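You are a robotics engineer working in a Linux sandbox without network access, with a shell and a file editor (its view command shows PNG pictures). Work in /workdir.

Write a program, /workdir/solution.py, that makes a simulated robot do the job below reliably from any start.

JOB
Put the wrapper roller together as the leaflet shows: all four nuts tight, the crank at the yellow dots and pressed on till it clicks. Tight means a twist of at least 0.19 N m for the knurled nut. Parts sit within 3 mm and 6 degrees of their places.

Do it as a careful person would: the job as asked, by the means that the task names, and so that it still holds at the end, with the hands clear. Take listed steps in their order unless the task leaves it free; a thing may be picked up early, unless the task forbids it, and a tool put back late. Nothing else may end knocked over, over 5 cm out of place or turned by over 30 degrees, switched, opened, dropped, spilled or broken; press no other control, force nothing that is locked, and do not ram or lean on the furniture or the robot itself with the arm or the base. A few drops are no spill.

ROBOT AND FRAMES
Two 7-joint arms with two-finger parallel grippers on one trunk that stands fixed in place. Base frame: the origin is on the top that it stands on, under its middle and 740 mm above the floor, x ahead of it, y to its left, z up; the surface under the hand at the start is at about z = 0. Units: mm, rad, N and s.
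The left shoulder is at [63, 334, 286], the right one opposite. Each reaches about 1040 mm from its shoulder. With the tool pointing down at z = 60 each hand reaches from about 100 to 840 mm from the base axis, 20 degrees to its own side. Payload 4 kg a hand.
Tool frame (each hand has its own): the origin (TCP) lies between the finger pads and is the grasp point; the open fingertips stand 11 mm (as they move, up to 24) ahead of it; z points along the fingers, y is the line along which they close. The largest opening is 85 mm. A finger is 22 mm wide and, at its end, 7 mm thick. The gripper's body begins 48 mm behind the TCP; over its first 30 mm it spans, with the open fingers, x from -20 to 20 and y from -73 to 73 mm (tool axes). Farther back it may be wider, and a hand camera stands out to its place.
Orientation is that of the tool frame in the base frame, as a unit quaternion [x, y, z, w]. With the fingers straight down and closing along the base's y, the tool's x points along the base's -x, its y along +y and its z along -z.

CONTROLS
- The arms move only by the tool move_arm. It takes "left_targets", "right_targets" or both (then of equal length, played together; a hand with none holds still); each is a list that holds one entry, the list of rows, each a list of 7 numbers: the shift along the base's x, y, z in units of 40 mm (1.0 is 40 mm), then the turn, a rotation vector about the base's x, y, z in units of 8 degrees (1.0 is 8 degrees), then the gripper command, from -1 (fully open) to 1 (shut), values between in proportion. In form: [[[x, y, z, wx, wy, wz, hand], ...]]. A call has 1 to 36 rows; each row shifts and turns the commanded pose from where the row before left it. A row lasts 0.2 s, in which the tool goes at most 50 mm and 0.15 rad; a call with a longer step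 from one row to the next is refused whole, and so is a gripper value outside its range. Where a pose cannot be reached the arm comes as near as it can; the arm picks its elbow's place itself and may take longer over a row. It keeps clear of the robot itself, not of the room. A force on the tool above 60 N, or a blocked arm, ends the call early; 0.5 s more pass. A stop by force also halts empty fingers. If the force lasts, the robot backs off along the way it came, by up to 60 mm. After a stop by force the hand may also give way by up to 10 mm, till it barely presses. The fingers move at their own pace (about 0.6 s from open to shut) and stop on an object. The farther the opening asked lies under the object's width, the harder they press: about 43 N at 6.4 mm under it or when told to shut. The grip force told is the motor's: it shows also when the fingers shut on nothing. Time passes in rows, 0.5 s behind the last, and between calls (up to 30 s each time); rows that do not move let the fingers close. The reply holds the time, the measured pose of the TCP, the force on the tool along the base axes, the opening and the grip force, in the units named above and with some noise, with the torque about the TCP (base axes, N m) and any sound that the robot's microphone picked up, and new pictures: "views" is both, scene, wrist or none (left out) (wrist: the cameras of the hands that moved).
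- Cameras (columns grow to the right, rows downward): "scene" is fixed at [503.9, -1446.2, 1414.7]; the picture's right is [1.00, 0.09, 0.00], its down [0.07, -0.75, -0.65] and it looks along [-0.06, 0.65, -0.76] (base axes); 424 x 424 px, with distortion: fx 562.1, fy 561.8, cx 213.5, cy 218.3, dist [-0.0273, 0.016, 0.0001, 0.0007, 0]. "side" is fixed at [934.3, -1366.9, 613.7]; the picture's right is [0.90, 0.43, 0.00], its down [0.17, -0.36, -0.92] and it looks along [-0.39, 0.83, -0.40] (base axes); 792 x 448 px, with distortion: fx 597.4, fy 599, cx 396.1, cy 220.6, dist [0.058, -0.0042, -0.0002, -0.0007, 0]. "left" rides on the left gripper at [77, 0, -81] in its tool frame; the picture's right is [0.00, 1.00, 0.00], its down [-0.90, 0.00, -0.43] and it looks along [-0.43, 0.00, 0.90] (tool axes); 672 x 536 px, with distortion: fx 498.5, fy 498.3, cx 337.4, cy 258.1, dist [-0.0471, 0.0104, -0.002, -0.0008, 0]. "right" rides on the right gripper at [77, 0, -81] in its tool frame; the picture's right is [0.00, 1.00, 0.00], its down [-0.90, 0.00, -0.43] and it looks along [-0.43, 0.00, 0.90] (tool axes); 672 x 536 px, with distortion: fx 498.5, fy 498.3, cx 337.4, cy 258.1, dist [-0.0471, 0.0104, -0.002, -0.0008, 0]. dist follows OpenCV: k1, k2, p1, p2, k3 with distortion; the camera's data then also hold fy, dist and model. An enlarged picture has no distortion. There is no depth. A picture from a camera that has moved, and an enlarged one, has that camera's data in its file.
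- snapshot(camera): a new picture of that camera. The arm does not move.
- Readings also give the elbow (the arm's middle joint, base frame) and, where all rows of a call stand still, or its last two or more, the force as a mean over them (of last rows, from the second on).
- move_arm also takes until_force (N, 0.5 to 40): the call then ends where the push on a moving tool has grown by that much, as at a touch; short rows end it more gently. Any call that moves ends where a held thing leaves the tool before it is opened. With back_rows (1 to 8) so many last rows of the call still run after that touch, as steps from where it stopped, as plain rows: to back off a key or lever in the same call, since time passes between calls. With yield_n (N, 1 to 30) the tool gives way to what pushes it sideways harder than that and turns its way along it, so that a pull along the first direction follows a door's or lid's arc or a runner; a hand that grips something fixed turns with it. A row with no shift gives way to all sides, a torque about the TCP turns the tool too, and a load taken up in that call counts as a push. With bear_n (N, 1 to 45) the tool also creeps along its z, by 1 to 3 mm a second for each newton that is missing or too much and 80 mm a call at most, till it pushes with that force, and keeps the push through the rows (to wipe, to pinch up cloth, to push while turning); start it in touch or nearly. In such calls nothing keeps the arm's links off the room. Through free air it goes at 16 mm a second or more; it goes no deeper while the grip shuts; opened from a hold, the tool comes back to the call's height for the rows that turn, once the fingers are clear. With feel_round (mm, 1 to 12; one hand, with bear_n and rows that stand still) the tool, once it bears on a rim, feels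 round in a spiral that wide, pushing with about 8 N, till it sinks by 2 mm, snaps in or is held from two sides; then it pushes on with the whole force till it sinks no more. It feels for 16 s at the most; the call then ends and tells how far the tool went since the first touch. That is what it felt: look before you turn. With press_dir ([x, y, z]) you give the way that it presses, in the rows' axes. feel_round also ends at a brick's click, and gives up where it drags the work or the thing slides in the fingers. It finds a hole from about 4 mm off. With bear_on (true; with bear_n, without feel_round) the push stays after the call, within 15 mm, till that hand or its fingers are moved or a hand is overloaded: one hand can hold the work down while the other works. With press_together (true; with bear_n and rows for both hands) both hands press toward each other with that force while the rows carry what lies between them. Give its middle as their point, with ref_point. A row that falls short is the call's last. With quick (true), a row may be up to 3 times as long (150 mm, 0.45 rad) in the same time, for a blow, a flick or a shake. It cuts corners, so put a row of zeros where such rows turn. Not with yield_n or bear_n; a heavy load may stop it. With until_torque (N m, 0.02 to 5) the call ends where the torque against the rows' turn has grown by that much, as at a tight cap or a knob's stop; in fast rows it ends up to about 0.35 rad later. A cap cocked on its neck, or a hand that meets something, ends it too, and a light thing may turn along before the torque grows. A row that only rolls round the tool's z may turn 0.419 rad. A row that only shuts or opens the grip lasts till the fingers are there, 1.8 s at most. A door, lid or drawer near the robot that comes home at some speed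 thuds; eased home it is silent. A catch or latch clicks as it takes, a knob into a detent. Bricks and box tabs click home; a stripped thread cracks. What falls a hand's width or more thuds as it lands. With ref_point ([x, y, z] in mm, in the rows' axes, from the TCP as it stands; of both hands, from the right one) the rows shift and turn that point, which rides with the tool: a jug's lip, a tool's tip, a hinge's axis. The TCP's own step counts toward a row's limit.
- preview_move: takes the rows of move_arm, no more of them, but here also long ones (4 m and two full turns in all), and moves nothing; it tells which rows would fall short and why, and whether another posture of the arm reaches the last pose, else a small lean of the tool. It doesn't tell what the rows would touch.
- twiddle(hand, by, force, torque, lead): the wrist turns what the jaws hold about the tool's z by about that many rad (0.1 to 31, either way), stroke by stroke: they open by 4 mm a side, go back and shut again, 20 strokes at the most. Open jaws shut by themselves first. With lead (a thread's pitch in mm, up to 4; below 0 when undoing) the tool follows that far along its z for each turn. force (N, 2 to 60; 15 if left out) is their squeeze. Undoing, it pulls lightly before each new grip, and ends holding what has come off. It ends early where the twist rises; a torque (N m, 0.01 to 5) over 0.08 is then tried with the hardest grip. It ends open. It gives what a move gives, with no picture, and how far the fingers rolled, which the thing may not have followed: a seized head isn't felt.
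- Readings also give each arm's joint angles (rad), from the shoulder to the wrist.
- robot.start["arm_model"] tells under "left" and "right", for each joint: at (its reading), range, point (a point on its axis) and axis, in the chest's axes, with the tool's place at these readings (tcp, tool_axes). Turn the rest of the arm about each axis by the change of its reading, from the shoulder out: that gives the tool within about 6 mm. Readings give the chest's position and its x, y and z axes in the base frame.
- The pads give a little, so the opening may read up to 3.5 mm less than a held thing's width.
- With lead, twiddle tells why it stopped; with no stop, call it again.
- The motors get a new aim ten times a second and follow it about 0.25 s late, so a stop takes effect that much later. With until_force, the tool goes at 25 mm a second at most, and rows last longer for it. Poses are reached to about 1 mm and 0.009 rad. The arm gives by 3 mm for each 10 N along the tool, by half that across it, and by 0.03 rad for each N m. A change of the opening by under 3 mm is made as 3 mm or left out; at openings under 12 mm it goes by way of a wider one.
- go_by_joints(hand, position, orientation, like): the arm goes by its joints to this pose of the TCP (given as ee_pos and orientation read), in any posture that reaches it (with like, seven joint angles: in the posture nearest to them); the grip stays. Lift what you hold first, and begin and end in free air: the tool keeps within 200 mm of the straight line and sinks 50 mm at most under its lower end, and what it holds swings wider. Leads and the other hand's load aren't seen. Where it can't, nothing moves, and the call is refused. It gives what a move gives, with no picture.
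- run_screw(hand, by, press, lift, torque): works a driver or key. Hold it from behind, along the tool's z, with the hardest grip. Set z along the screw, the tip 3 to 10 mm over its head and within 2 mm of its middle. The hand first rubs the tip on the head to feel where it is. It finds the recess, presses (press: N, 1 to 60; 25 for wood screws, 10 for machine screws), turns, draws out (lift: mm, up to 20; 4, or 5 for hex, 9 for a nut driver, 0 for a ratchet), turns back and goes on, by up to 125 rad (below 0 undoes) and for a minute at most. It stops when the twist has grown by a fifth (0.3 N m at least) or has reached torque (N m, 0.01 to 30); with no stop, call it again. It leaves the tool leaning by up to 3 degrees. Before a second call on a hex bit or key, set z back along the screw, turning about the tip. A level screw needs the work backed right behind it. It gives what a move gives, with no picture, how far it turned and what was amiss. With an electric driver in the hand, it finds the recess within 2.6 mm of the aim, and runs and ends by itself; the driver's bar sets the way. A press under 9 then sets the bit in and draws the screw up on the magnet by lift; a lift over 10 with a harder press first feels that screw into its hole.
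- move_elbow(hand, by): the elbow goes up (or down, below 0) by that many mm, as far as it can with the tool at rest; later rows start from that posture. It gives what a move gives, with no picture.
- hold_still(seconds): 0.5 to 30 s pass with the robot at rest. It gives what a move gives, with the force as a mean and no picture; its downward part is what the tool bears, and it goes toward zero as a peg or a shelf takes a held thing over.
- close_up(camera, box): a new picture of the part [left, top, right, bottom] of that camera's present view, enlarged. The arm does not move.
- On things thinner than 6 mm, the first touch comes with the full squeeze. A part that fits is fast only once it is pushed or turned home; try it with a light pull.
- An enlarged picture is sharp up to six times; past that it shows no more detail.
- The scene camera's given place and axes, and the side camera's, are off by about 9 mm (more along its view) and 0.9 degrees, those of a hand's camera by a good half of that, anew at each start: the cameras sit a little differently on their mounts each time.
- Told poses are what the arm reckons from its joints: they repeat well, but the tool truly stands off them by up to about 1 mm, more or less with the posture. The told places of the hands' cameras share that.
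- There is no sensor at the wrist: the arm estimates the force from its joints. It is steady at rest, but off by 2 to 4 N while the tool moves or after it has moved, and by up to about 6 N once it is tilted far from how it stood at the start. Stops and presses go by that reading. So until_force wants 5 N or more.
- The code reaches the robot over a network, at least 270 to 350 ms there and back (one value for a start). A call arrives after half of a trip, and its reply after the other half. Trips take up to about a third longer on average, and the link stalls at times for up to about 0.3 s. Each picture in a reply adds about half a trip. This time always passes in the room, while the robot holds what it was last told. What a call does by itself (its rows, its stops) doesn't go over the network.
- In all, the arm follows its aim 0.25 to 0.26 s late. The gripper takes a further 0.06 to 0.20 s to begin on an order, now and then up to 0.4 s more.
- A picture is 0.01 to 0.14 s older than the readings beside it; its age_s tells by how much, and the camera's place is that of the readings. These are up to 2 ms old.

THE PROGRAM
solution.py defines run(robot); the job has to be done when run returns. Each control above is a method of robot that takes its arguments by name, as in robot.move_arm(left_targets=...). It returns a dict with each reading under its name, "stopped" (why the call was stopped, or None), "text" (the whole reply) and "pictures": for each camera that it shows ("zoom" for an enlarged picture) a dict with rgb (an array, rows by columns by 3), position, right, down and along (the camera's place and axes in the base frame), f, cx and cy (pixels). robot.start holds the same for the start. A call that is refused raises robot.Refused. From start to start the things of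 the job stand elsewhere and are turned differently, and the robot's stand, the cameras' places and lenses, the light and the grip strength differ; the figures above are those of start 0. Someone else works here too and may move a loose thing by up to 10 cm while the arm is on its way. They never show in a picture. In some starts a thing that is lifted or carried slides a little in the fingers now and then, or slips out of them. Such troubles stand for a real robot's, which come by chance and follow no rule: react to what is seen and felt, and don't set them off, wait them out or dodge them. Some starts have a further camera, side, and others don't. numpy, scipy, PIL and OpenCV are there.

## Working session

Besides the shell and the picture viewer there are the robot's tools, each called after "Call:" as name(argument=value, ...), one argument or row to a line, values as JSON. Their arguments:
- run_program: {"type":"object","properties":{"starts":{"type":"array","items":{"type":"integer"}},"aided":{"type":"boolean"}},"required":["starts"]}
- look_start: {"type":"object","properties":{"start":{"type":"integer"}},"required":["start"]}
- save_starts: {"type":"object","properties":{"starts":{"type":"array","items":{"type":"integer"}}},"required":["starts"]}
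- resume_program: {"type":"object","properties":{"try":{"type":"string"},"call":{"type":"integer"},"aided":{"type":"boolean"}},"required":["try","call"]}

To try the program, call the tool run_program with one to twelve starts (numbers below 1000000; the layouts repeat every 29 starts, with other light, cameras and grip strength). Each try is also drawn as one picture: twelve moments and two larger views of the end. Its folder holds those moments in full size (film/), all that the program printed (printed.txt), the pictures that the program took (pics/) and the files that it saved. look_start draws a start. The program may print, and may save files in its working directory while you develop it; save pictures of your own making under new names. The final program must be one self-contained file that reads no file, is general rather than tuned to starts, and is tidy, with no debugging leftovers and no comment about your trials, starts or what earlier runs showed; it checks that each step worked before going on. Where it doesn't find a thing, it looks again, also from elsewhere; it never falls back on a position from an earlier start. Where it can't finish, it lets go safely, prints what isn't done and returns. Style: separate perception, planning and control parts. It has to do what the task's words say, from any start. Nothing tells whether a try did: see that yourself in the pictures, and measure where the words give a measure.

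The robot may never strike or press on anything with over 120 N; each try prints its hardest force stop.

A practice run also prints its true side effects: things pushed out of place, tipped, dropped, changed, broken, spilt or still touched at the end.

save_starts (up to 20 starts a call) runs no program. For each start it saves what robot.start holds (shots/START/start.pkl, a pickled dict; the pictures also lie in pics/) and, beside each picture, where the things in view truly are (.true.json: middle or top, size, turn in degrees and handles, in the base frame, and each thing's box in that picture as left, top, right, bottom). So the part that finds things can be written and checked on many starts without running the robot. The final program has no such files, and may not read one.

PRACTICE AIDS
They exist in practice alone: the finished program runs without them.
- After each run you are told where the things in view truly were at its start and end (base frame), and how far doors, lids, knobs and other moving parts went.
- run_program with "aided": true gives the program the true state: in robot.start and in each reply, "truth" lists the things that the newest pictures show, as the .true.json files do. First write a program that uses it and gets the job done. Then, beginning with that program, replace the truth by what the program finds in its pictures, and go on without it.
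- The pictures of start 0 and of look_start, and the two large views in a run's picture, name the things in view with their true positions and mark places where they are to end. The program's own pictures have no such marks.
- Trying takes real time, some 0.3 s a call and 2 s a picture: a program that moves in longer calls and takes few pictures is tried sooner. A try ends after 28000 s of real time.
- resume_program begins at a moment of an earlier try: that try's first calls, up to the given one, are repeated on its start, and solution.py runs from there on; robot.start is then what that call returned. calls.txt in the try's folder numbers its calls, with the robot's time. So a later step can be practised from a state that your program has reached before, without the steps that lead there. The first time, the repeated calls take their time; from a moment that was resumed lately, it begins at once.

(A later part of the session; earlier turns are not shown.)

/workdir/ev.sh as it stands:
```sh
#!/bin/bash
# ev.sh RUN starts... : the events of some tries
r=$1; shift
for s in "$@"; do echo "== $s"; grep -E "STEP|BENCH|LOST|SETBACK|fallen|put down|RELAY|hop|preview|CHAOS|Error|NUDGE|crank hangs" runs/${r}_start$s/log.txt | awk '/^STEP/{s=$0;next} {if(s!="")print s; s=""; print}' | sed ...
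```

Call:
resume_program(
  try="035_start19",
  call=584,
)

```text
start 19: the program ran to its end; ended at 1190 s after 51 calls; force stops 0; side effects: none; picture: runs/039_start19/film.png
truly, at the start (base frame, mm): side frame middle [230.0, -209.0, 44.0], turned -42.0 degrees; bridge bar middle [102.0, -61.0, 6.0], turned 102.0 degrees; bearing block middle [228.0, -87.0, 17.0], turned 84.0 degrees; bearing block middle [305.0, -152.0, 17.0], turned -165.0 degrees; dough ramp middle [346.0, -18.0, 29.0], turned 150.0 degrees; side frame middle [329.0, -414.0, 44.0], turned -40.0 degrees; bridge bar middle [388.0, -513.0, 6.0], turned 110.0 degrees; bearing block middle [562.0, -427.0, 17.0], turned 78.0 degrees; bearing block middle [804.0, -294.0, 17.0], turned 64.0 degrees; dough ramp middle [501.0, -564.0, 29.0], turned -115.0 degrees; drive roller middle [526.0, -218.0, 29.0], turned 46.0 degrees; pressure roller middle [567.0, -161.0, 29.0], turned 46.0 degrees; knurled nut middle [135.0, -218.0, 7.0], turned 146.0 degrees; knurled nut middle [128.0, -154.0, 7.0], turned -91.0 degrees; knurled nut middle [652.0, -441.0, 7.0], turned 110.0 degrees; knurled nut middle [573.0, -489.0, 7.0], turned 51.0 degrees
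truly, at the end (base frame, mm): side frame middle [453.0, -339.0, 58.0], turned -45.0 degrees; bridge bar middle [453.0, -339.0, 109.0], turned -45.0 degrees; bearing block middle [332.0, -219.0, 86.0], turned -45.0 degrees; bearing block middle [454.0, -339.0, 53.0], turned 135.0 degrees; dough ramp middle [346.0, -18.0, 29.0], turned 150.0 degrees; side frame middle [333.0, -219.0, 58.0], turned -45.0 degrees; bridge bar middle [333.0, -219.0, 109.0], turned -45.0 degrees; bearing block middle [333.0, -219.0, 53.0], turned 135.0 degrees; bearing block middle [453.0, -339.0, 86.0], turned 135.0 degrees; dough ramp middle [501.0, -564.0, 29.0], turned -115.0 degrees; drive roller middle [398.0, -284.0, 62.0], turned 45.0 degrees; pressure roller middle [390.0, -276.0, 95.0], turned 45.0 degrees; knurled nut middle [135.0, -218.0, 7.0], turned 146.0 degrees; knurled nut middle [128.0, -154.0, 7.0], turned -91.0 degrees; knurled nut middle [652.0, -441.0, 7.0], turned 110.0 degrees; knurled nut middle [573.0, -489.0, 7.0], turned 51.0 degrees
```

```bash
cd /workdir && N=30 ./ev.sh 039 19
```

```text
== 19
STEP dotted bar call 584
 fallen bar 0.9 [ 353.3 -487.42 7.2 ] [0. 0. 1.]
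```

```bash
cd /workdir && echo '{"resume":"033_start19/ck_e584.pkl","steps":10}' > cfg.json
```

```text
(no output)
```

Call:
resume_program(
  try="033_start19",
  call=584,
)

```text
start 19: the program ran to its end; ended at 1276 s after 90 calls; force stops 0; side effects: none; picture: runs/040_start19/film.png
truly, at the start (base frame, mm): side frame middle [230.0, -209.0, 44.0], turned -42.0 degrees; bridge bar middle [102.0, -61.0, 6.0], turned 102.0 degrees; bearing block middle [228.0, -87.0, 17.0], turned 84.0 degrees; bearing block middle [305.0, -152.0, 17.0], turned -165.0 degrees; dough ramp middle [346.0, -18.0, 29.0], turned 150.0 degrees; side frame middle [329.0, -414.0, 44.0], turned -40.0 degrees; bridge bar middle [388.0, -513.0, 6.0], turned 110.0 degrees; bearing block middle [562.0, -427.0, 17.0], turned 78.0 degrees; bearing block middle [804.0, -294.0, 17.0], turned 64.0 degrees; dough ramp middle [501.0, -564.0, 29.0], turned -115.0 degrees; drive roller middle [526.0, -218.0, 29.0], turned 46.0 degrees; pressure roller middle [567.0, -161.0, 29.0], turned 46.0 degrees; knurled nut middle [135.0, -218.0, 7.0], turned 146.0 degrees; knurled nut middle [128.0, -154.0, 7.0], turned -91.0 degrees; knurled nut middle [652.0, -441.0, 7.0], turned 110.0 degrees; knurled nut middle [573.0, -489.0, 7.0], turned 51.0 degrees
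truly, at the end (base frame, mm): side frame middle [453.0, -339.0, 58.0], turned -45.0 degrees; bridge bar middle [452.0, -340.0, 109.0], turned 135.0 degrees; bearing block middle [332.0, -219.0, 86.0], turned -45.0 degrees; bearing block middle [454.0, -339.0, 53.0], turned 135.0 degrees; dough ramp middle [346.0, -18.0, 29.0], turned 150.0 degrees; side frame middle [333.0, -219.0, 58.0], turned -45.0 degrees; bridge bar middle [333.0, -219.0, 109.0], turned -45.0 degrees; bearing block middle [333.0, -219.0, 53.0], turned 135.0 degrees; bearing block middle [453.0, -339.0, 86.0], turned 135.0 degrees; dough ramp middle [501.0, -564.0, 29.0], turned -115.0 degrees; drive roller middle [398.0, -284.0, 62.0], turned 45.0 degrees; pressure roller middle [390.0, -276.0, 95.0], turned 45.0 degrees; knurled nut middle [135.0, -218.0, 7.0], turned 146.0 degrees; knurled nut middle [128.0, -154.0, 7.0], turned -91.0 degrees; knurled nut middle [652.0, -441.0, 7.0], turned 110.0 degrees; knurled nut middle [573.0, -489.0, 7.0], turned 51.0 degrees
```

```bash
cd /workdir && N=30 ./ev.sh 040 19
```

```text
== 19
STEP dotted bar call 584
 fallen bar 0.76 [ 351.22 -487.21 10.03] [ 1. -0. -0.]
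 RELAY bar right [ 370.59 -520.11 6. ]
 put down bar [ 370.59 -520.11 6. ] [ 0. 0. -1.] False True [ 0.46 -0.04 0.17] [0.7 0.3 0.7]
LOST the bar was left to find its rest
 fallen bar 0.9 [ 368.67 -523.32 7.1 ] [-0.01 -0. -1. ]
```

```bash
cd /workdir && cp cfg_bench.json cfg.json
```

```text
(no output)
```

Call:
run_program(
  starts=[17,29,30,31,32,34,36,37,38,40,43,48],
)

```text
start 17: the program ran to its end; ended at 1915 s after 716 calls; force stops 0; side effects: none; picture: runs/041_start17/film.png
truly, at the start (base frame, mm): side frame middle [154.0, -259.0, 44.0], turned -84.0 degrees; bridge bar middle [270.0, -348.0, 6.0], turned -136.0 degrees; bearing block middle [296.0, -29.0, 17.0], turned -35.0 degrees; bearing block middle [98.0, -6.0, 17.0], turned 74.0 degrees; dough ramp middle [221.0, 49.0, 29.0], turned 29.0 degrees; side frame middle [419.0, -323.0, 44.0], turned -49.0 degrees; bridge bar middle [237.0, -461.0, 6.0], turned -34.0 degrees; bearing block middle [569.0, -446.0, 17.0], turned 59.0 degrees; bearing block middle [363.0, -407.0, 17.0], turned 60.0 degrees; dough ramp middle [541.0, -290.0, 29.0], turned -26.0 degrees; drive roller middle [427.0, -123.0, 29.0], turned 40.0 degrees; pressure roller middle [474.0, -70.0, 29.0], turned 40.0 degrees; knurled nut middle [73.0, -80.0, 7.0], turned -86.0 degrees; knurled nut middle [152.0, -105.0, 7.0], turned -113.0 degrees; knurled nut middle [429.0, -426.0, 7.0], turned -115.0 degrees; knurled nut middle [484.0, -392.0, 7.0], turned -43.0 degrees
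truly, at the end (base frame, mm): side frame middle [382.0, -268.0, 58.0], turned -45.0 degrees; bridge bar middle [262.0, -148.0, 108.0], turned -45.0 degrees; bearing block middle [262.0, -148.0, 85.0], turned -45.0 degrees; bearing block middle [382.0, -268.0, 85.0], turned 135.0 degrees; dough ramp middle [361.0, -170.0, 43.0], turned 135.0 degrees; side frame middle [262.0, -148.0, 58.0], turned -45.0 degrees; bridge bar middle [382.0, -269.0, 108.0], turned 135.0 degrees; bearing block middle [382.0, -268.0, 52.0], turned 135.0 degrees; bearing block middle [261.0, -148.0, 52.0], turned 135.0 degrees; dough ramp middle [283.0, -248.0, 43.0], turned -45.0 degrees; drive roller middle [327.0, -213.0, 62.0], turned -135.0 degrees; pressure roller middle [319.0, -205.0, 95.0], turned 45.0 degrees; knurled nut middle [403.0, -248.0, 121.0], turned -171.0 degrees; knurled nut middle [360.0, -290.0, 121.0], turned 168.0 degrees; knurled nut middle [240.0, -170.0, 121.0], turned -101.0 degrees; knurled nut middle [283.0, -127.0, 121.0], turned -135.0 degrees

start 29: the program ran to its end; ended at 3513 s after 1295 calls; force stops 0; side effects: none; picture: runs/041_start29/film.png
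truly, at the start (base frame, mm): side frame middle [199.0, -267.0, 44.0], turned -66.0 degrees; bridge bar middle [250.0, -424.0, 6.0], turned 71.0 degrees; bearing block middle [234.0, 2.0, 17.0], turned 18.0 degrees; bearing block middle [334.0, 26.0, 17.0], turned -132.0 degrees; dough ramp middle [299.0, -93.0, 29.0], turned 23.0 degrees; side frame middle [461.0, -403.0, 44.0], turned -42.0 degrees; bridge bar middle [335.0, -475.0, 6.0], turned -105.0 degrees; bearing block middle [854.0, -282.0, 17.0], turned -141.0 degrees; bearing block middle [592.0, -487.0, 17.0], turned 48.0 degrees; dough ramp middle [572.0, -368.0, 29.0], turned -56.0 degrees; drive roller middle [492.0, -182.0, 29.0], turned 44.0 degrees; pressure roller middle [536.0, -126.0, 29.0], turned 44.0 degrees; knurled nut middle [187.0, -174.0, 7.0], turned -84.0 degrees; knurled nut middle [76.0, -40.0, 7.0], turned -166.0 degrees; knurled nut middle [558.0, -576.0, 7.0], turned 87.0 degrees; knurled nut middle [461.0, -558.0, 7.0], turned 43.0 degrees
truly, at the end (base frame, mm): side frame middle [453.0, -340.0, 58.0], turned 135.0 degrees; bridge bar middle [452.0, -340.0, 108.0], turned -45.0 degrees; bearing block middle [333.0, -219.0, 85.0], turned -45.0 degrees; bearing block middle [453.0, -340.0, 52.0], turned 135.0 degrees; dough ramp middle [361.0, -50.0, 29.0], turned 17.0 degrees; side frame middle [332.0, -219.0, 58.0], turned 135.0 degrees; bridge bar middle [331.0, -219.0, 108.0], turned -45.0 degrees; bearing block middle [453.0, -340.0, 85.0], turned -45.0 degrees; bearing block middle [332.0, -219.0, 52.0], turned 135.0 degrees; dough ramp middle [572.0, -368.0, 29.0], turned -56.0 degrees; drive roller middle [396.0, -284.0, 62.0], turned 43.0 degrees; pressure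 roller middle [390.0, -276.0, 95.0], turned 42.0 degrees; knurled nut middle [354.0, -198.0, 121.0], turned -159.0 degrees; knurled nut middle [431.0, -361.0, 121.0], turned 115.0 degrees; knurled nut middle [435.0, -308.0, 21.0], turned 33.0 degrees; knurled nut middle [311.0, -240.0, 121.0], turned -46.0 degrees
FAILED Setback('no nut was found')

start 30: the program ran to its end; ended at 2021 s after 784 calls; force stops 0; side effects: none; picture: runs/041_start30/film.png
truly, at the start (base frame, mm): side frame middle [185.0, -221.0, 44.0], turned -51.0 degrees; bridge bar middle [263.0, -385.0, 6.0], turned -4.0 degrees; bearing block middle [211.0, -57.0, 17.0], turned -107.0 degrees; bearing block middle [35.0, -235.0, 17.0], turned 72.0 degrees; dough ramp middle [309.0, 7.0, 29.0], turned 40.0 degrees; side frame middle [500.0, -383.0, 44.0], turned -78.0 degrees; bridge bar middle [490.0, -489.0, 6.0], turned 125.0 degrees; bearing block middle [585.0, -355.0, 17.0], turned -147.0 degrees; bearing block middle [630.0, -252.0, 17.0], turned 48.0 degrees; dough ramp middle [549.0, -602.0, 29.0], turned -131.0 degrees; drive roller middle [460.0, -153.0, 29.0], turned 48.0 degrees; pressure roller middle [499.0, -94.0, 29.0], turned 48.0 degrees; knurled nut middle [67.0, -147.0, 7.0], turned 62.0 degrees; knurled nut middle [221.0, -133.0, 7.0], turned 168.0 degrees; knurled nut middle [438.0, -473.0, 7.0], turned -66.0 degrees; knurled nut middle [671.0, -382.0, 7.0], turned 59.0 degrees
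truly, at the end (base frame, mm): side frame middle [417.0, -305.0, 58.0], turned -45.0 degrees; bridge bar middle [417.0, -304.0, 108.0], turned 135.0 degrees; bearing block middle [297.0, -183.0, 85.0], turned -45.0 degrees; bearing block middle [418.0, -305.0, 85.0], turned 135.0 degrees; dough ramp middle [319.0, -283.0, 43.0], turned -45.0 degrees; side frame middle [298.0, -184.0, 58.0], turned -45.0 degrees; bridge bar middle [297.0, -183.0, 108.0], turned 135.0 degrees; bearing block middle [297.0, -183.0, 52.0], turned 135.0 degrees; bearing block middle [418.0, -305.0, 52.0], turned -45.0 degrees; dough ramp middle [396.0, -205.0, 43.0], turned 135.0 degrees; drive roller middle [362.0, -249.0, 62.0], turned -135.0 degrees; pressure roller middle [354.0, -241.0, 95.0], turned 45.0 degrees; knurled nut middle [438.0, -283.0, 121.0], turned -22.0 degrees; knurled nut middle [396.0, -325.0, 121.0], turned 86.0 degrees; knurled nut middle [276.0, -205.0, 121.0], turned -85.0 degrees; knurled nut middle [318.0, -163.0, 121.0], turned -36.0 degrees

start 31: the program ran to its end; ended at 1933 s after 707 calls; force stops 0; side effects: none; picture: runs/041_start31/film.png
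truly, at the start (base frame, mm): side frame middle [228.0, -485.0, 44.0], turned -52.0 degrees; bridge bar middle [86.0, -443.0, 6.0], turned -119.0 degrees; bearing block middle [192.0, -441.0, 17.0], turned -13.0 degrees; bearing block middle [394.0, -137.0, 17.0], turned -23.0 degrees; dough ramp middle [208.0, -262.0, 29.0], turned -62.0 degrees; side frame middle [319.0, -569.0, 44.0], turned -27.0 degrees; bridge bar middle [396.0, -673.0, 6.0], turned -81.0 degrees; bearing block middle [633.0, -392.0, 17.0], turned 150.0 degrees; bearing block middle [452.0, -607.0, 17.0], turned 154.0 degrees; dough ramp middle [615.0, -515.0, 29.0], turned 104.0 degrees; drive roller middle [476.0, -313.0, 29.0], turned 46.0 degrees; pressure roller middle [517.0, -256.0, 29.0], turned 46.0 degrees; knurled nut middle [75.0, -187.0, 7.0], turned -121.0 degrees; knurled nut middle [207.0, -31.0, 7.0], turned 170.0 degrees; knurled nut middle [476.0, -717.0, 7.0], turned 112.0 degrees; knurled nut middle [518.0, -691.0, 7.0], turned -137.0 degrees
truly, at the end (base frame, mm): side frame middle [417.0, -446.0, 58.0], turned 135.0 degrees; bridge bar middle [417.0, -446.0, 108.0], turned 135.0 degrees; bearing block middle [418.0, -446.0, 85.0], turned 135.0 degrees; bearing block middle [296.0, -324.0, 52.0], turned -45.0 degrees; dough ramp middle [396.0, -346.0, 43.0], turned 135.0 degrees; side frame middle [297.0, -325.0, 58.0], turned -45.0 degrees; bridge bar middle [297.0, -326.0, 108.0], turned 135.0 degrees; bearing block middle [418.0, -445.0, 52.0], turned -45.0 degrees; bearing block middle [297.0, -324.0, 85.0], turned 135.0 degrees; dough ramp middle [318.0, -424.0, 43.0], turned -45.0 degrees; drive roller middle [362.0, -389.0, 62.0], turned -135.0 degrees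; pressure roller middle [354.0, -381.0, 95.0], turned 45.0 degrees; knurled nut middle [438.0, -424.0, 121.0], turned 159.0 degrees; knurled nut middle [396.0, -467.0, 121.0], turned 74.0 degrees; knurled nut middle [318.0, -304.0, 121.0], turned 79.0 degrees; knurled nut middle [276.0, -346.0, 121.0], turned -175.0 degrees

start 32: the program ran to its end; ended at 2067 s after 788 calls; force stops 0; side effects: none; picture: runs/041_start32/film.png
truly, at the start (base frame, mm): side frame middle [232.0, -142.0, 44.0], turned -41.0 degrees; bridge bar middle [235.0, -16.0, 6.0], turned -76.0 degrees; bearing block middle [221.0, -367.0, 17.0], turned 21.0 degrees; bearing block middle [94.0, -178.0, 17.0], turned 47.0 degrees; dough ramp middle [308.0, 57.0, 29.0], turned 136.0 degrees; side frame middle [447.0, -418.0, 44.0], turned -75.0 degrees; bridge bar middle [399.0, -515.0, 6.0], turned -142.0 degrees; bearing block middle [601.0, -247.0, 17.0], turned 76.0 degrees; bearing block middle [623.0, -373.0, 17.0], turned 86.0 degrees; dough ramp middle [530.0, -368.0, 29.0], turned -50.0 degrees; drive roller middle [458.0, -151.0, 29.0], turned 45.0 degrees; pressure roller middle [500.0, -94.0, 29.0], turned 45.0 degrees; knurled nut middle [207.0, -93.0, 7.0], turned -67.0 degrees; knurled nut middle [137.0, 49.0, 7.0], turned 128.0 degrees; knurled nut middle [458.0, -506.0, 7.0], turned -114.0 degrees; knurled nut middle [606.0, -478.0, 7.0], turned -59.0 degrees
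truly, at the end (base frame, mm): side frame middle [298.0, -184.0, 58.0], turned -45.0 degrees; bridge bar middle [297.0, -183.0, 108.0], turned -45.0 degrees; bearing block middle [297.0, -184.0, 85.0], turned 135.0 degrees; bearing block middle [418.0, -304.0, 85.0], turned -45.0 degrees; dough ramp middle [396.0, -205.0, 43.0], turned 135.0 degrees; side frame middle [418.0, -304.0, 58.0], turned -45.0 degrees; bridge bar middle [418.0, -304.0, 108.0], turned -45.0 degrees; bearing block middle [297.0, -184.0, 52.0], turned 135.0 degrees; bearing block middle [418.0, -304.0, 52.0], turned 135.0 degrees; dough ramp middle [318.0, -283.0, 43.0], turned -45.0 degrees; drive roller middle [363.0, -249.0, 62.0], turned -135.0 degrees; pressure roller middle [354.0, -240.0, 95.0], turned 45.0 degrees; knurled nut middle [438.0, -283.0, 121.0], turned -141.0 degrees; knurled nut middle [396.0, -325.0, 121.0], turned 47.0 degrees; knurled nut middle [276.0, -205.0, 121.0], turned -123.0 degrees; knurled nut middle [318.0, -163.0, 121.0], turned -149.0 degrees

start 34: the program ran to its end; ended at 2158 s after 834 calls; force stops 0; side effects: none; picture: runs/041_start34/film.png
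truly, at the start (base frame, mm): side frame middle [228.0, -135.0, 44.0], turned -47.0 degrees; bridge bar middle [83.0, -208.0, 6.0], turned -127.0 degrees; bearing block middle [137.0, -280.0, 17.0], turned -6.0 degrees; bearing block middle [204.0, -30.0, 17.0], turned 148.0 degrees; dough ramp middle [287.0, -6.0, 29.0], turned -41.0 degrees; side frame middle [458.0, -415.0, 44.0], turned -54.0 degrees; bridge bar middle [332.0, -412.0, 6.0], turned -128.0 degrees; bearing block middle [595.0, -255.0, 17.0], turned 43.0 degrees; bearing block middle [760.0, -272.0, 17.0], turned 140.0 degrees; dough ramp middle [563.0, -343.0, 29.0], turned -25.0 degrees; drive roller middle [449.0, -136.0, 29.0], turned 44.0 degrees; pressure roller middle [492.0, -80.0, 29.0], turned 44.0 degrees; knurled nut middle [3.0, -211.0, 7.0], turned 158.0 degrees; knurled nut middle [194.0, 129.0, 7.0], turned -52.0 degrees; knurled nut middle [461.0, -598.0, 7.0], turned -149.0 degrees; knurled nut middle [526.0, -455.0, 7.0], turned -16.0 degrees
truly, at the end (base frame, mm): side frame middle [297.0, -183.0, 58.0], turned -45.0 degrees; bridge bar middle [417.0, -305.0, 108.0], turned 135.0 degrees; bearing block middle [417.0, -303.0, 85.0], turned 135.0 degrees; bearing block middle [417.0, -304.0, 52.0], turned 135.0 degrees; dough ramp middle [396.0, -205.0, 43.0], turned 135.0 degrees; side frame middle [417.0, -304.0, 58.0], turned -45.0 degrees; bridge bar middle [297.0, -183.0, 108.0], turned -45.0 degrees; bearing block middle [297.0, -182.0, 52.0], turned -45.0 degrees; bearing block middle [297.0, -182.0, 85.0], turned 135.0 degrees; dough ramp middle [318.0, -283.0, 43.0], turned -45.0 degrees; drive roller middle [362.0, -247.0, 62.0], turned -135.0 degrees; pressure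 roller middle [354.0, -241.0, 95.0], turned 45.0 degrees; knurled nut middle [438.0, -283.0, 121.0], turned 66.0 degrees; knurled nut middle [396.0, -325.0, 121.0], turned -46.0 degrees; knurled nut middle [318.0, -163.0, 121.0], turned 176.0 degrees; knurled nut middle [276.0, -205.0, 121.0], turned 72.0 degrees

start 36: the program ran to its end; ended at 1882 s after 729 calls; force stops 0; side effects: none; picture: runs/041_start36/film.png
truly, at the start (base frame, mm): side frame middle [195.0, -123.0, 44.0], turned -62.0 degrees; bridge bar middle [190.0, -320.0, 6.0], turned 21.0 degrees; bearing block middle [360.0, -23.0, 17.0], turned 26.0 degrees; bearing block middle [176.0, -59.0, 17.0], turned 40.0 degrees; dough ramp middle [200.0, 115.0, 29.0], turned 108.0 degrees; side frame middle [408.0, -384.0, 44.0], turned -45.0 degrees; bridge bar middle [574.0, -581.0, 6.0], turned -164.0 degrees; bearing block middle [413.0, -443.0, 17.0], turned 44.0 degrees; bearing block middle [493.0, -364.0, 17.0], turned -106.0 degrees; dough ramp middle [583.0, -279.0, 29.0], turned -125.0 degrees; drive roller middle [457.0, -149.0, 29.0], turned 45.0 degrees; pressure roller middle [499.0, -92.0, 29.0], turned 45.0 degrees; knurled nut middle [91.0, -226.0, 7.0], turned 89.0 degrees; knurled nut middle [112.0, 38.0, 7.0], turned 87.0 degrees; knurled nut middle [556.0, -419.0, 7.0], turned 90.0 degrees; knurled nut middle [534.0, -512.0, 7.0], turned 29.0 degrees
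truly, at the end (base frame, mm): side frame middle [418.0, -304.0, 58.0], turned -45.0 degrees; bridge bar middle [416.0, -304.0, 108.0], turned 135.0 degrees; bearing block middle [298.0, -184.0, 85.0], turned -45.0 degrees; bearing block middle [418.0, -304.0, 85.0], turned -45.0 degrees; dough ramp middle [200.0, 115.0, 29.0], turned 108.0 degrees; side frame middle [298.0, -184.0, 58.0], turned 135.0 degrees; bridge bar middle [297.0, -183.0, 108.0], turned -45.0 degrees; bearing block middle [418.0, -304.0, 52.0], turned 136.0 degrees; bearing block middle [298.0, -183.0, 52.0], turned -45.0 degrees; dough ramp middle [583.0, -279.0, 29.0], turned -125.0 degrees; drive roller middle [362.0, -247.0, 62.0], turned 43.0 degrees; pressure roller middle [355.0, -240.0, 95.0], turned 43.0 degrees; knurled nut middle [396.0, -325.0, 121.0], turned -4.0 degrees; knurled nut middle [318.0, -163.0, 121.0], turned 14.0 degrees; knurled nut middle [453.0, -507.0, 12.0], turned 140.0 degrees; knurled nut middle [276.0, -205.0, 121.0], turned 174.0 degrees
FAILED Setback('no nut was found')

start 37: the program ran to its end; ended at 2125 s after 791 calls; force stops 0; side effects: none; picture: runs/041_start37/film.png
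truly, at the start (base frame, mm): side frame middle [210.0, -183.0, 44.0], turned -44.0 degrees; bridge bar middle [244.0, -100.0, 6.0], turned -147.0 degrees; bearing block middle [148.0, -174.0, 17.0], turned 141.0 degrees; bearing block middle [107.0, -15.0, 17.0], turned -131.0 degrees; dough ramp middle [305.0, 20.0, 29.0], turned 173.0 degrees; side frame middle [328.0, -423.0, 44.0], turned -82.0 degrees; bridge bar middle [373.0, -623.0, 6.0], turned 30.0 degrees; bearing block middle [457.0, -357.0, 17.0], turned 171.0 degrees; bearing block middle [331.0, -541.0, 17.0], turned -31.0 degrees; dough ramp middle [626.0, -371.0, 29.0], turned 155.0 degrees; drive roller middle [475.0, -168.0, 29.0], turned 41.0 degrees; pressure roller middle [520.0, -114.0, 29.0], turned 41.0 degrees; knurled nut middle [88.0, -194.0, 7.0], turned 136.0 degrees; knurled nut middle [99.0, -146.0, 7.0], turned -51.0 degrees; knurled nut middle [439.0, -566.0, 7.0], turned 114.0 degrees; knurled nut middle [546.0, -499.0, 7.0], turned 7.0 degrees
truly, at the end (base frame, mm): side frame middle [417.0, -304.0, 58.0], turned -45.0 degrees; bridge bar middle [418.0, -304.0, 108.0], turned 135.0 degrees; bearing block middle [417.0, -304.0, 52.0], turned -45.0 degrees; bearing block middle [297.0, -182.0, 85.0], turned -45.0 degrees; dough ramp middle [318.0, -284.0, 43.0], turned -45.0 degrees; side frame middle [297.0, -183.0, 58.0], turned -45.0 degrees; bridge bar middle [296.0, -184.0, 108.0], turned 135.0 degrees; bearing block middle [297.0, -182.0, 52.0], turned 135.0 degrees; bearing block middle [417.0, -304.0, 85.0], turned 135.0 degrees; dough ramp middle [397.0, -205.0, 43.0], turned 135.0 degrees; drive roller middle [362.0, -248.0, 62.0], turned -135.0 degrees; pressure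 roller middle [354.0, -241.0, 95.0], turned 45.0 degrees; knurled nut middle [438.0, -283.0, 121.0], turned 52.0 degrees; knurled nut middle [396.0, -325.0, 121.0], turned -115.0 degrees; knurled nut middle [318.0, -163.0, 121.0], turned 84.0 degrees; knurled nut middle [276.0, -205.0, 121.0], turned -79.0 degrees

start 38: the program ran to its end; ended at 2110 s after 790 calls; force stops 0; side effects: none; picture: runs/041_start38/film.png
truly, at the start (base frame, mm): side frame middle [235.0, -148.0, 44.0], turned -56.0 degrees; bridge bar middle [298.0, -28.0, 6.0], turned -150.0 degrees; bearing block middle [172.0, -310.0, 17.0], turned 29.0 degrees; bearing block middle [42.0, -105.0, 17.0], turned 117.0 degrees; dough ramp middle [62.0, -208.0, 29.0], turned 43.0 degrees; side frame middle [416.0, -461.0, 44.0], turned -25.0 degrees; bridge bar middle [750.0, -279.0, 6.0], turned -119.0 degrees; bearing block middle [506.0, -600.0, 17.0], turned 112.0 degrees; bearing block middle [318.0, -520.0, 17.0], turned 118.0 degrees; dough ramp middle [552.0, -312.0, 29.0], turned 58.0 degrees; drive roller middle [414.0, -188.0, 29.0], turned 47.0 degrees; pressure roller middle [454.0, -130.0, 29.0], turned 47.0 degrees; knurled nut middle [167.0, -124.0, 7.0], turned -101.0 degrees; knurled nut middle [220.0, 3.0, 7.0], turned -173.0 degrees; knurled nut middle [288.0, -616.0, 7.0], turned -62.0 degrees; knurled nut middle [619.0, -489.0, 7.0], turned 43.0 degrees
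truly, at the end (base frame, mm): side frame middle [382.0, -339.0, 58.0], turned -45.0 degrees; bridge bar middle [263.0, -219.0, 108.0], turned -45.0 degrees; bearing block middle [261.0, -218.0, 85.0], turned -45.0 degrees; bearing block middle [382.0, -339.0, 85.0], turned -45.0 degrees; dough ramp middle [361.0, -241.0, 43.0], turned 135.0 degrees; side frame middle [262.0, -218.0, 58.0], turned -45.0 degrees; bridge bar middle [382.0, -339.0, 108.0], turned -45.0 degrees; bearing block middle [383.0, -339.0, 52.0], turned -45.0 degrees; bearing block middle [261.0, -218.0, 52.0], turned 135.0 degrees; dough ramp middle [283.0, -319.0, 43.0], turned -45.0 degrees; drive roller middle [326.0, -282.0, 62.0], turned -135.0 degrees; pressure roller middle [320.0, -276.0, 95.0], turned 46.0 degrees; knurled nut middle [403.0, -318.0, 121.0], turned 169.0 degrees; knurled nut middle [240.0, -240.0, 121.0], turned 116.0 degrees; knurled nut middle [283.0, -198.0, 121.0], turned -112.0 degrees; knurled nut middle [361.0, -361.0, 121.0], turned -34.0 degrees

start 40: the program ran to its end; ended at 2062 s after 784 calls; force stops 0; side effects: none; picture: runs/041_start40/film.png
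truly, at the start (base frame, mm): side frame middle [176.0, -287.0, 44.0], turned -33.0 degrees; bridge bar middle [303.0, -477.0, 6.0], turned -89.0 degrees; bearing block middle [87.0, -72.0, 17.0], turned 138.0 degrees; bearing block middle [151.0, -42.0, 17.0], turned 61.0 degrees; dough ramp middle [261.0, -8.0, 29.0], turned -54.0 degrees; side frame middle [377.0, -509.0, 44.0], turned -39.0 degrees; bridge bar middle [759.0, -440.0, 6.0], turned -152.0 degrees; bearing block middle [573.0, -514.0, 17.0], turned -2.0 degrees; bearing block middle [269.0, -571.0, 17.0], turned 100.0 degrees; dough ramp middle [606.0, -427.0, 29.0], turned 112.0 degrees; drive roller middle [474.0, -246.0, 29.0], turned 38.0 degrees; pressure roller middle [523.0, -194.0, 29.0], turned 38.0 degrees; knurled nut middle [130.0, -253.0, 7.0], turned 68.0 degrees; knurled nut middle [168.0, 90.0, 7.0], turned 56.0 degrees; knurled nut middle [533.0, -629.0, 7.0], turned -38.0 degrees; knurled nut middle [512.0, -482.0, 7.0], turned -87.0 degrees
truly, at the end (base frame, mm): side frame middle [417.0, -375.0, 58.0], turned -45.0 degrees; bridge bar middle [418.0, -375.0, 108.0], turned 135.0 degrees; bearing block middle [418.0, -375.0, 85.0], turned -45.0 degrees; bearing block middle [417.0, -375.0, 52.0], turned -45.0 degrees; dough ramp middle [396.0, -276.0, 43.0], turned 135.0 degrees; side frame middle [298.0, -255.0, 58.0], turned -45.0 degrees; bridge bar middle [297.0, -255.0, 108.0], turned 134.0 degrees; bearing block middle [297.0, -254.0, 85.0], turned 135.0 degrees; bearing block middle [297.0, -254.0, 52.0], turned -45.0 degrees; dough ramp middle [319.0, -354.0, 43.0], turned -45.0 degrees; drive roller middle [362.0, -319.0, 62.0], turned -135.0 degrees; pressure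 roller middle [354.0, -311.0, 95.0], turned 45.0 degrees; knurled nut middle [438.0, -354.0, 121.0], turned -12.0 degrees; knurled nut middle [396.0, -396.0, 121.0], turned -21.0 degrees; knurled nut middle [318.0, -233.0, 121.0], turned 144.0 degrees; knurled nut middle [276.0, -276.0, 121.0], turned 18.0 degrees

start 43: the program ran to its end; ended at 2015 s after 776 calls; force stops 0; side effects: none; picture: runs/041_start43/film.png
truly, at the start (base frame, mm): side frame middle [242.0, -205.0, 44.0], turned -37.0 degrees; bridge bar middle [154.0, -54.0, 6.0], turned 149.0 degrees; bearing block middle [233.0, -433.0, 17.0], turned -11.0 degrees; bearing block middle [100.0, -147.0, 17.0], turned -104.0 degrees; dough ramp middle [337.0, -82.0, 29.0], turned -154.0 degrees; side frame middle [450.0, -496.0, 44.0], turned -51.0 degrees; bridge bar middle [344.0, -520.0, 6.0], turned 122.0 degrees; bearing block middle [406.0, -580.0, 17.0], turned 55.0 degrees; bearing block middle [745.0, -340.0, 17.0], turned -141.0 degrees; dough ramp middle [605.0, -427.0, 29.0], turned -63.0 degrees; drive roller middle [458.0, -222.0, 29.0], turned 45.0 degrees; pressure roller middle [500.0, -165.0, 29.0], turned 45.0 degrees; knurled nut middle [118.0, -218.0, 7.0], turned -21.0 degrees; knurled nut middle [33.0, -119.0, 7.0], turned 18.0 degrees; knurled nut middle [414.0, -643.0, 7.0], turned 60.0 degrees; knurled nut middle [552.0, -502.0, 7.0], turned 103.0 degrees
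truly, at the end (base frame, mm): side frame middle [417.0, -375.0, 58.0], turned 135.0 degrees; bridge bar middle [417.0, -375.0, 108.0], turned -45.0 degrees; bearing block middle [297.0, -254.0, 85.0], turned 135.0 degrees; bearing block middle [417.0, -375.0, 85.0], turned -45.0 degrees; dough ramp middle [396.0, -275.0, 43.0], turned 135.0 degrees; side frame middle [297.0, -255.0, 58.0], turned 135.0 degrees; bridge bar middle [298.0, -255.0, 108.0], turned 135.0 degrees; bearing block middle [297.0, -254.0, 52.0], turned 135.0 degrees; bearing block middle [417.0, -376.0, 52.0], turned 135.0 degrees; dough ramp middle [318.0, -354.0, 43.0], turned -45.0 degrees; drive roller middle [362.0, -319.0, 62.0], turned -135.0 degrees; pressure roller middle [354.0, -312.0, 95.0], turned 45.0 degrees; knurled nut middle [396.0, -396.0, 121.0], turned -114.0 degrees; knurled nut middle [438.0, -354.0, 121.0], turned -75.0 degrees; knurled nut middle [318.0, -233.0, 121.0], turned -9.0 degrees; knurled nut middle [276.0, -276.0, 121.0], turned 171.0 degrees

start 48: the program ran to its end; ended at 2478 s after 978 calls; force stops 0; side effects: none; picture: runs/041_start48/film.png
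truly, at the start (base frame, mm): side frame middle [230.0, -209.0, 44.0], turned -42.0 degrees; bridge bar middle [102.0, -61.0, 6.0], turned 102.0 degrees; bearing block middle [228.0, -87.0, 17.0], turned 84.0 degrees; bearing block middle [305.0, -152.0, 17.0], turned -165.0 degrees; dough ramp middle [346.0, -18.0, 29.0], turned 150.0 degrees; side frame middle [330.0, -414.0, 44.0], turned -40.0 degrees; bridge bar middle [388.0, -513.0, 6.0], turned 110.0 degrees; bearing block middle [562.0, -427.0, 17.0], turned 78.0 degrees; bearing block middle [804.0, -294.0, 17.0], turned 64.0 degrees; dough ramp middle [501.0, -564.0, 29.0], turned -115.0 degrees; drive roller middle [526.0, -218.0, 29.0], turned 46.0 degrees; pressure roller middle [567.0, -161.0, 29.0], turned 46.0 degrees; knurled nut middle [135.0, -218.0, 7.0], turned 146.0 degrees; knurled nut middle [128.0, -154.0, 7.0], turned -91.0 degrees; knurled nut middle [653.0, -440.0, 7.0], turned 110.0 degrees; knurled nut middle [573.0, -488.0, 7.0], turned 51.0 degrees
truly, at the end (base frame, mm): side frame middle [453.0, -339.0, 58.0], turned -45.0 degrees; bridge bar middle [453.0, -339.0, 108.0], turned -45.0 degrees; bearing block middle [332.0, -218.0, 85.0], turned 135.0 degrees; bearing block middle [453.0, -339.0, 52.0], turned 135.0 degrees; dough ramp middle [353.0, -318.0, 43.0], turned -45.0 degrees; side frame middle [332.0, -218.0, 58.0], turned 135.0 degrees; bridge bar middle [333.0, -219.0, 108.0], turned 135.0 degrees; bearing block middle [332.0, -218.0, 52.0], turned 135.0 degrees; bearing block middle [453.0, -340.0, 85.0], turned 135.0 degrees; dough ramp middle [431.0, -240.0, 43.0], turned 135.0 degrees; drive roller middle [397.0, -283.0, 62.0], turned -135.0 degrees;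 pressure roller middle [390.0, -276.0, 95.0], turned 45.0 degrees; knurled nut middle [474.0, -318.0, 121.0], turned 76.0 degrees; knurled nut middle [431.0, -360.0, 121.0], turned 178.0 degrees; knurled nut middle [354.0, -198.0, 121.0], turned 40.0 degrees; knurled nut middle [311.0, -240.0, 121.0], turned -25.0 degrees
```

```bash
cd /workdir; N=45 ./ev.sh 041 29 36; N=12 ./ev.sh 041 48 34 | cut -c1-100; for s in 17 30 31 32 37 38 40 43; do echo -n "$s: "; grep -cE "slipped" runs/041_start$s/log.txt; done | tr '\n' ' '
```

```text
== 29
STEP upper dotted block call 304
 RELAY block right [ 469.57 -471.02 16.5 ]
 put down block [ 469.57 -471.02 16.5 ] [0. 0. 1.] True False [ 0.03 -0.27 0.48] [0.8 0.6 1.4]
STEP plain back nut call 491
LOST the nut slipped out of the fingers
 fallen nut 0.4 [ 434.04 -317.47 121.91] [-0.45 -0.89 0.06]
 fallen ramp 0.88 [360.27 -51.07 29.77] [-0. 0. 1.]
 fallen nut 0.32 [ 362.46 -216.3 124.46] [ 0.55 -0.76 0.35]
 fallen nut 0.38 [ 331.7 -349.89 22.49] [-0.61 -0.63 0.48]
 fallen nut 0.36 [ 329.7 -191.65 28.56] [ 0.74 -0.64 0.23]
 fallen nut 0.3 [ 327.13 -256.04 135.92] [-0.66 0.49 -0.56]
 fallen nut 0.42 [ 448.45 -367.61 29.97] [ 0.63 -0.78 0.08]
 fallen nut 0.54 [ 433.74 -309.92 22.32] [-0.1 -0.23 0.97]
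 fallen nut 0.4 [593.64 -96.41 48.73] [ 0.84 0.45 -0.31]
 fallen nut 0.37 [ 364.17 -161.29 24.08] [-0.73 0.66 0.16]
STEP dotted front nut call 750
 fallen nut 0.35 [ 350.7 -228.04 124.14] [0.64 0.68 0.36]
 fallen nut 0.3 [ 409.95 -363.64 69.62] [ 0.94 -0.34 0.06]
 fallen nut 0.34 [ 299.01 -216.97 23.61] [ 0.56 -0.56 -0.61]
 fallen nut 0.28 [ 392. -309.1 115.63] [-0.73 -0.68 0.07]
 fallen nut 0.39 [ 445.13 -372.55 39.3 ] [ 0.62 -0.78 0.08]
 fallen nut 0.46 [ 679.79 -179.13 54.43] [-0.71 -0.67 0.19]
 fallen nut 0.4 [590.91 -90.57 60.06] [ 0.72 0.68 -0.11]
 fallen nut 0.34 [ 316.57 -189.28 74.54] [ 0.48 -0.82 -0.32]
STEP dotted back nut call 957
 fallen nut 0.33 [ 351.44 -234.56 123.08] [-0.45 -0.82 -0.34]
 fallen nut 0.31 [ 398.21 -324.94 90.63] [0.32 0.34 0.88]
 fallen nut 0.26 [ 308.73 -200.9 35.76] [-0.93 -0.26 -0.26]
 fallen nut 0.33 [ 331.89 -244.35 122.49] [ 0.76 -0.62 0.2 ]
 fallen nut 0.39 [ 445.01 -371.69 32.94] [ 0.62 -0.78 0.08]
 fallen nut 0.52 [ 432.58 -310.49 21.24] [-0.14 -0.26 0.95]
 fallen nut 0.37 [543.83 -30.5 70.12] [ 0.78 0.49 -0.39]
 fallen nut 0.35 [ 310.33 -194.16 84.85] [-0.73 0.66 0.18]
 fallen nut 0.31 [ 320.76 -208.47 103.98] [ 0.75 -0.66 0.03]
 fallen nut 0.38 [ 314.02 -332.58 22.6 ] [-0.6 -0.64 0.49]
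 fallen nut 0.19 [ 298.71 -255.37 62.42] [ 0.74 0.65 -0.19]
 fallen nut 0.31 [ 331.86 -244.64 122.55] [ 0.76 -0.62 0.2 ]
 fallen nut 0.36 [ 470.01 -343.84 28.19] [-0.83 0.52 -0.21]
 fallen nut 0.49 [ 433.4 -310.21 23.37] [-0.15 -0.32 0.94]
 fallen nut 0.32 [ 388.87 -158.18 23.01] [0.67 0.68 0.29]
 fallen nut 0.35 [ 313.57 -191.75 85.76] [-0.73 0.66 0.19]
 log('STEP',step.name,'call',robot.n); job.do(step); save(job,robot,str(i+1))
== 36
STEP plain front nut call 369
LOST the nut slipped out of the fingers
 fallen nut 0.86 [ 591.44 -392.32 7.05] [ 0.03 0.02 -1. ]
STEP dotted back nut call 523
 RELAY nut right [ 459.71 -508.23 12.39]
 put down nut [ 459.71 -508.23 12.39] [-0.5 -0.87 0. ] True False [ 0.3 -0.21 0.33] [ 1.9 -1. 0. ]
LOST the nut was left to find its rest
 fallen nut 0.47 [ 456.72 -507.34 9.86] [-0.18 0.57 0.8 ]
 fallen nut 0.73 [ 457.58 -507.41 11.42] [-0. 1. -0.01]
 RELAY nut right [ 434.96 -532.98 6.85]
LOST the fingers missed the nut
LOST the nut is not where it was
 fallen nut 0.42 [ 452.96 -507.84 10.51] [-0.4 0.54 0.74]
 fallen nut 0.75 [ 454.84 -506.3 11.84] [0.5 0.87 0.02]
 RELAY nut right [ 434.96 -532.98 6.85]
LOST the fingers missed the nut
 fallen nut 0.47 [ 455.14 -504.94 9.5 ] [-0.23 0.32 0.92]
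 fallen nut 0.73 [ 454.42 -506.38 11.65] [0.5 0.87 0. ]
 RELAY nut right [ 434.96 -532.98 6.85]
LOST the fingers missed the nut
 fallen nut 0.34 [ 448.94 -513.29 8.56] [-0.04 -0.07 -1. ]
 log('STEP',step.name,'call',robot.n); job.do(step); save(job,robot,str(i+1))
== 48
STEP lower plain block call 166
LOST the fingers missed the block
LOST the block slipped out of the fingers
 fallen block 0.76 [ 627.11 -358.67 15.92] [-0.01 -0. 1. ]
STEP upper dotted block call 407
LOST the block slipped out of the fingers
 fallen block 0.74 [ 663.28 -348.38 13.04] [-1. -0.02 0. ]
 RELAY block right [ 472.18 -666.7 16.5 ]
 put down block [ 472.18 -666.7 16.5 ] [0. 0. 1.] True False [ 0.79 -0.38 -0.52] [-0.5 1. 3.2]
LOST the block was left to find its rest
 fallen block 0.68 [ 473.47 -666.1 16.6 ] [0. 0. 1.]
STEP plain bar call 551
== 34
STEP upper dotted block call 281
 RELAY block right [ 436.1 -484.36 16.5 ]
 put down block [ 436.1 -484.36 16.5 ] [0. 0. 1.] True False [ 0.2 -0.36 0.51] [2.6 2.7 0.7]
STEP dotted bar call 426
 RELAY bar right [ 411.44 -509.21 6. ]
 preview right hand row 19: joint 6, 7 at its end
 put down bar [ 411.44 -509.21 6. ] [ 0. 0. -1.] True False [ 0.5 -0.29 0.01] [1.4 0.6 0.4]
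STEP dotted front nut call 565
LOST the nut slipped out of the fingers
 fallen nut 0.78 [371.56 56.32 9.42] [-0.17 -0. 0.98]
STEP back ramp call 699
LOST the ramp slipped out of the fingers
17: 0 30: 2 31: 0 32: 1 37: 1 38: 0 40: 2 43: 2 
```

```bash
cd /workdir && awk '/STEP dotted back nut/{p=1} p' runs/041_start36/log.txt | sed 's/  */ /g' | cut -c1-150 | head -48
```

```text
STEP dotted back nut call 523
 RELAY nut right [ 459.71 -508.23 12.39]
 pick nut [ 590.97 -392.09 6.85] off [-0.47 0.23 -0. ] -0.0 support 0.7 lean 58
 gap 24.0 26.8 [ 3.9 -1.7 -1.6]
 elbow 31.49 [-0.64 0.79 0.35 1.81 -0.91 1.06 -0.51] None
 load [ 0.13 0.17 0.57 0.01 -2.54 0.04] 0.65 24.0
 stopped stopped in row 7 (right hand): the force on the tool changed by as much as was asked; the commanded pose now lies on the row's line, as far a
 put down nut [ 459.71 -508.23 12.39] [-0.5 -0.87 0. ] True False [ 0.3 -0.21 0.33] [ 1.9 -1. 0. ]
LOST the nut was left to find its rest
== CHECKPOINT e550 call 550 t 1508.3 real 1135
 fallen nut 0.47 [ 456.72 -507.34 9.86] [-0.18 0.57 0.8 ]
survey 93 []
 fallen nut 0.73 [ 457.58 -507.41 11.42] [-0. 1. -0.01]
 examined [ 19.13 -225.45 -108.8 ] 90.0
 RELAY nut right [ 434.96 -532.98 6.85]
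 pick nut [ 457.97 -507.72 12.5 ] off [ 0.39 -0.31 0. ] -0.9 support 0.61 lean 36
 gap 14.4 5.1 [1.4 0.3 3.1]
LOST the fingers missed the nut
== CHECKPOINT e591 call 591 t 1596.1 real 1180
survey 88 ['nut']
survey 4 []
LOST the nut is not where it was
== CHECKPOINT e603 call 603 t 1620.4 real 1189
survey 88 ['nut']
survey 2 ['nut']
survey 0 ['nut']
 fallen nut 0.42 [ 452.96 -507.84 10.51] [-0.4 0.54 0.74]
survey 704 ['nut']
survey 602 []
 fallen nut 0.75 [ 454.84 -506.3 11.84] [0.5 0.87 0.02]
 examined [ 16.39 -224.34 -108.8 ] 90.0
 RELAY nut right [ 434.96 -532.98 6.85]
 pick nut [ 454.8 -506.87 12.5 ] off [-0.04 -0.57 0. ] -1.02 support 0.73 lean 36
 gap 20.4 17.8 [ 0.7 1.3 -1.2]
LOST the fingers missed the nut
== CHECKPOINT e653 call 653 t 1721.9 real 1254
survey 88 ['nut']
survey 3 ['nut']
survey 0 ['nut']
 fallen nut 0.47 [ 455.14 -504.94 9.5 ] [-0.23 0.32 0.92]
survey 704 ['nut']
survey 579 []
 fallen nut 0.73 [ 454.42 -506.38 11.65] [0.5 0.87 0. ]
 examined [ 15.96 -224.42 -108.8 ] 90.0
 RELAY nut right [ 434.96 -532.98 6.85]
 pick nut [ 454.69 -507.02 12.5 ] off [ 0.27 -0.64 0. ] -1.24 support 0.73 lean 61
 gap 12.4 1.1 [0.3 1.9 1.4]
LOST the fingers missed the nut
```

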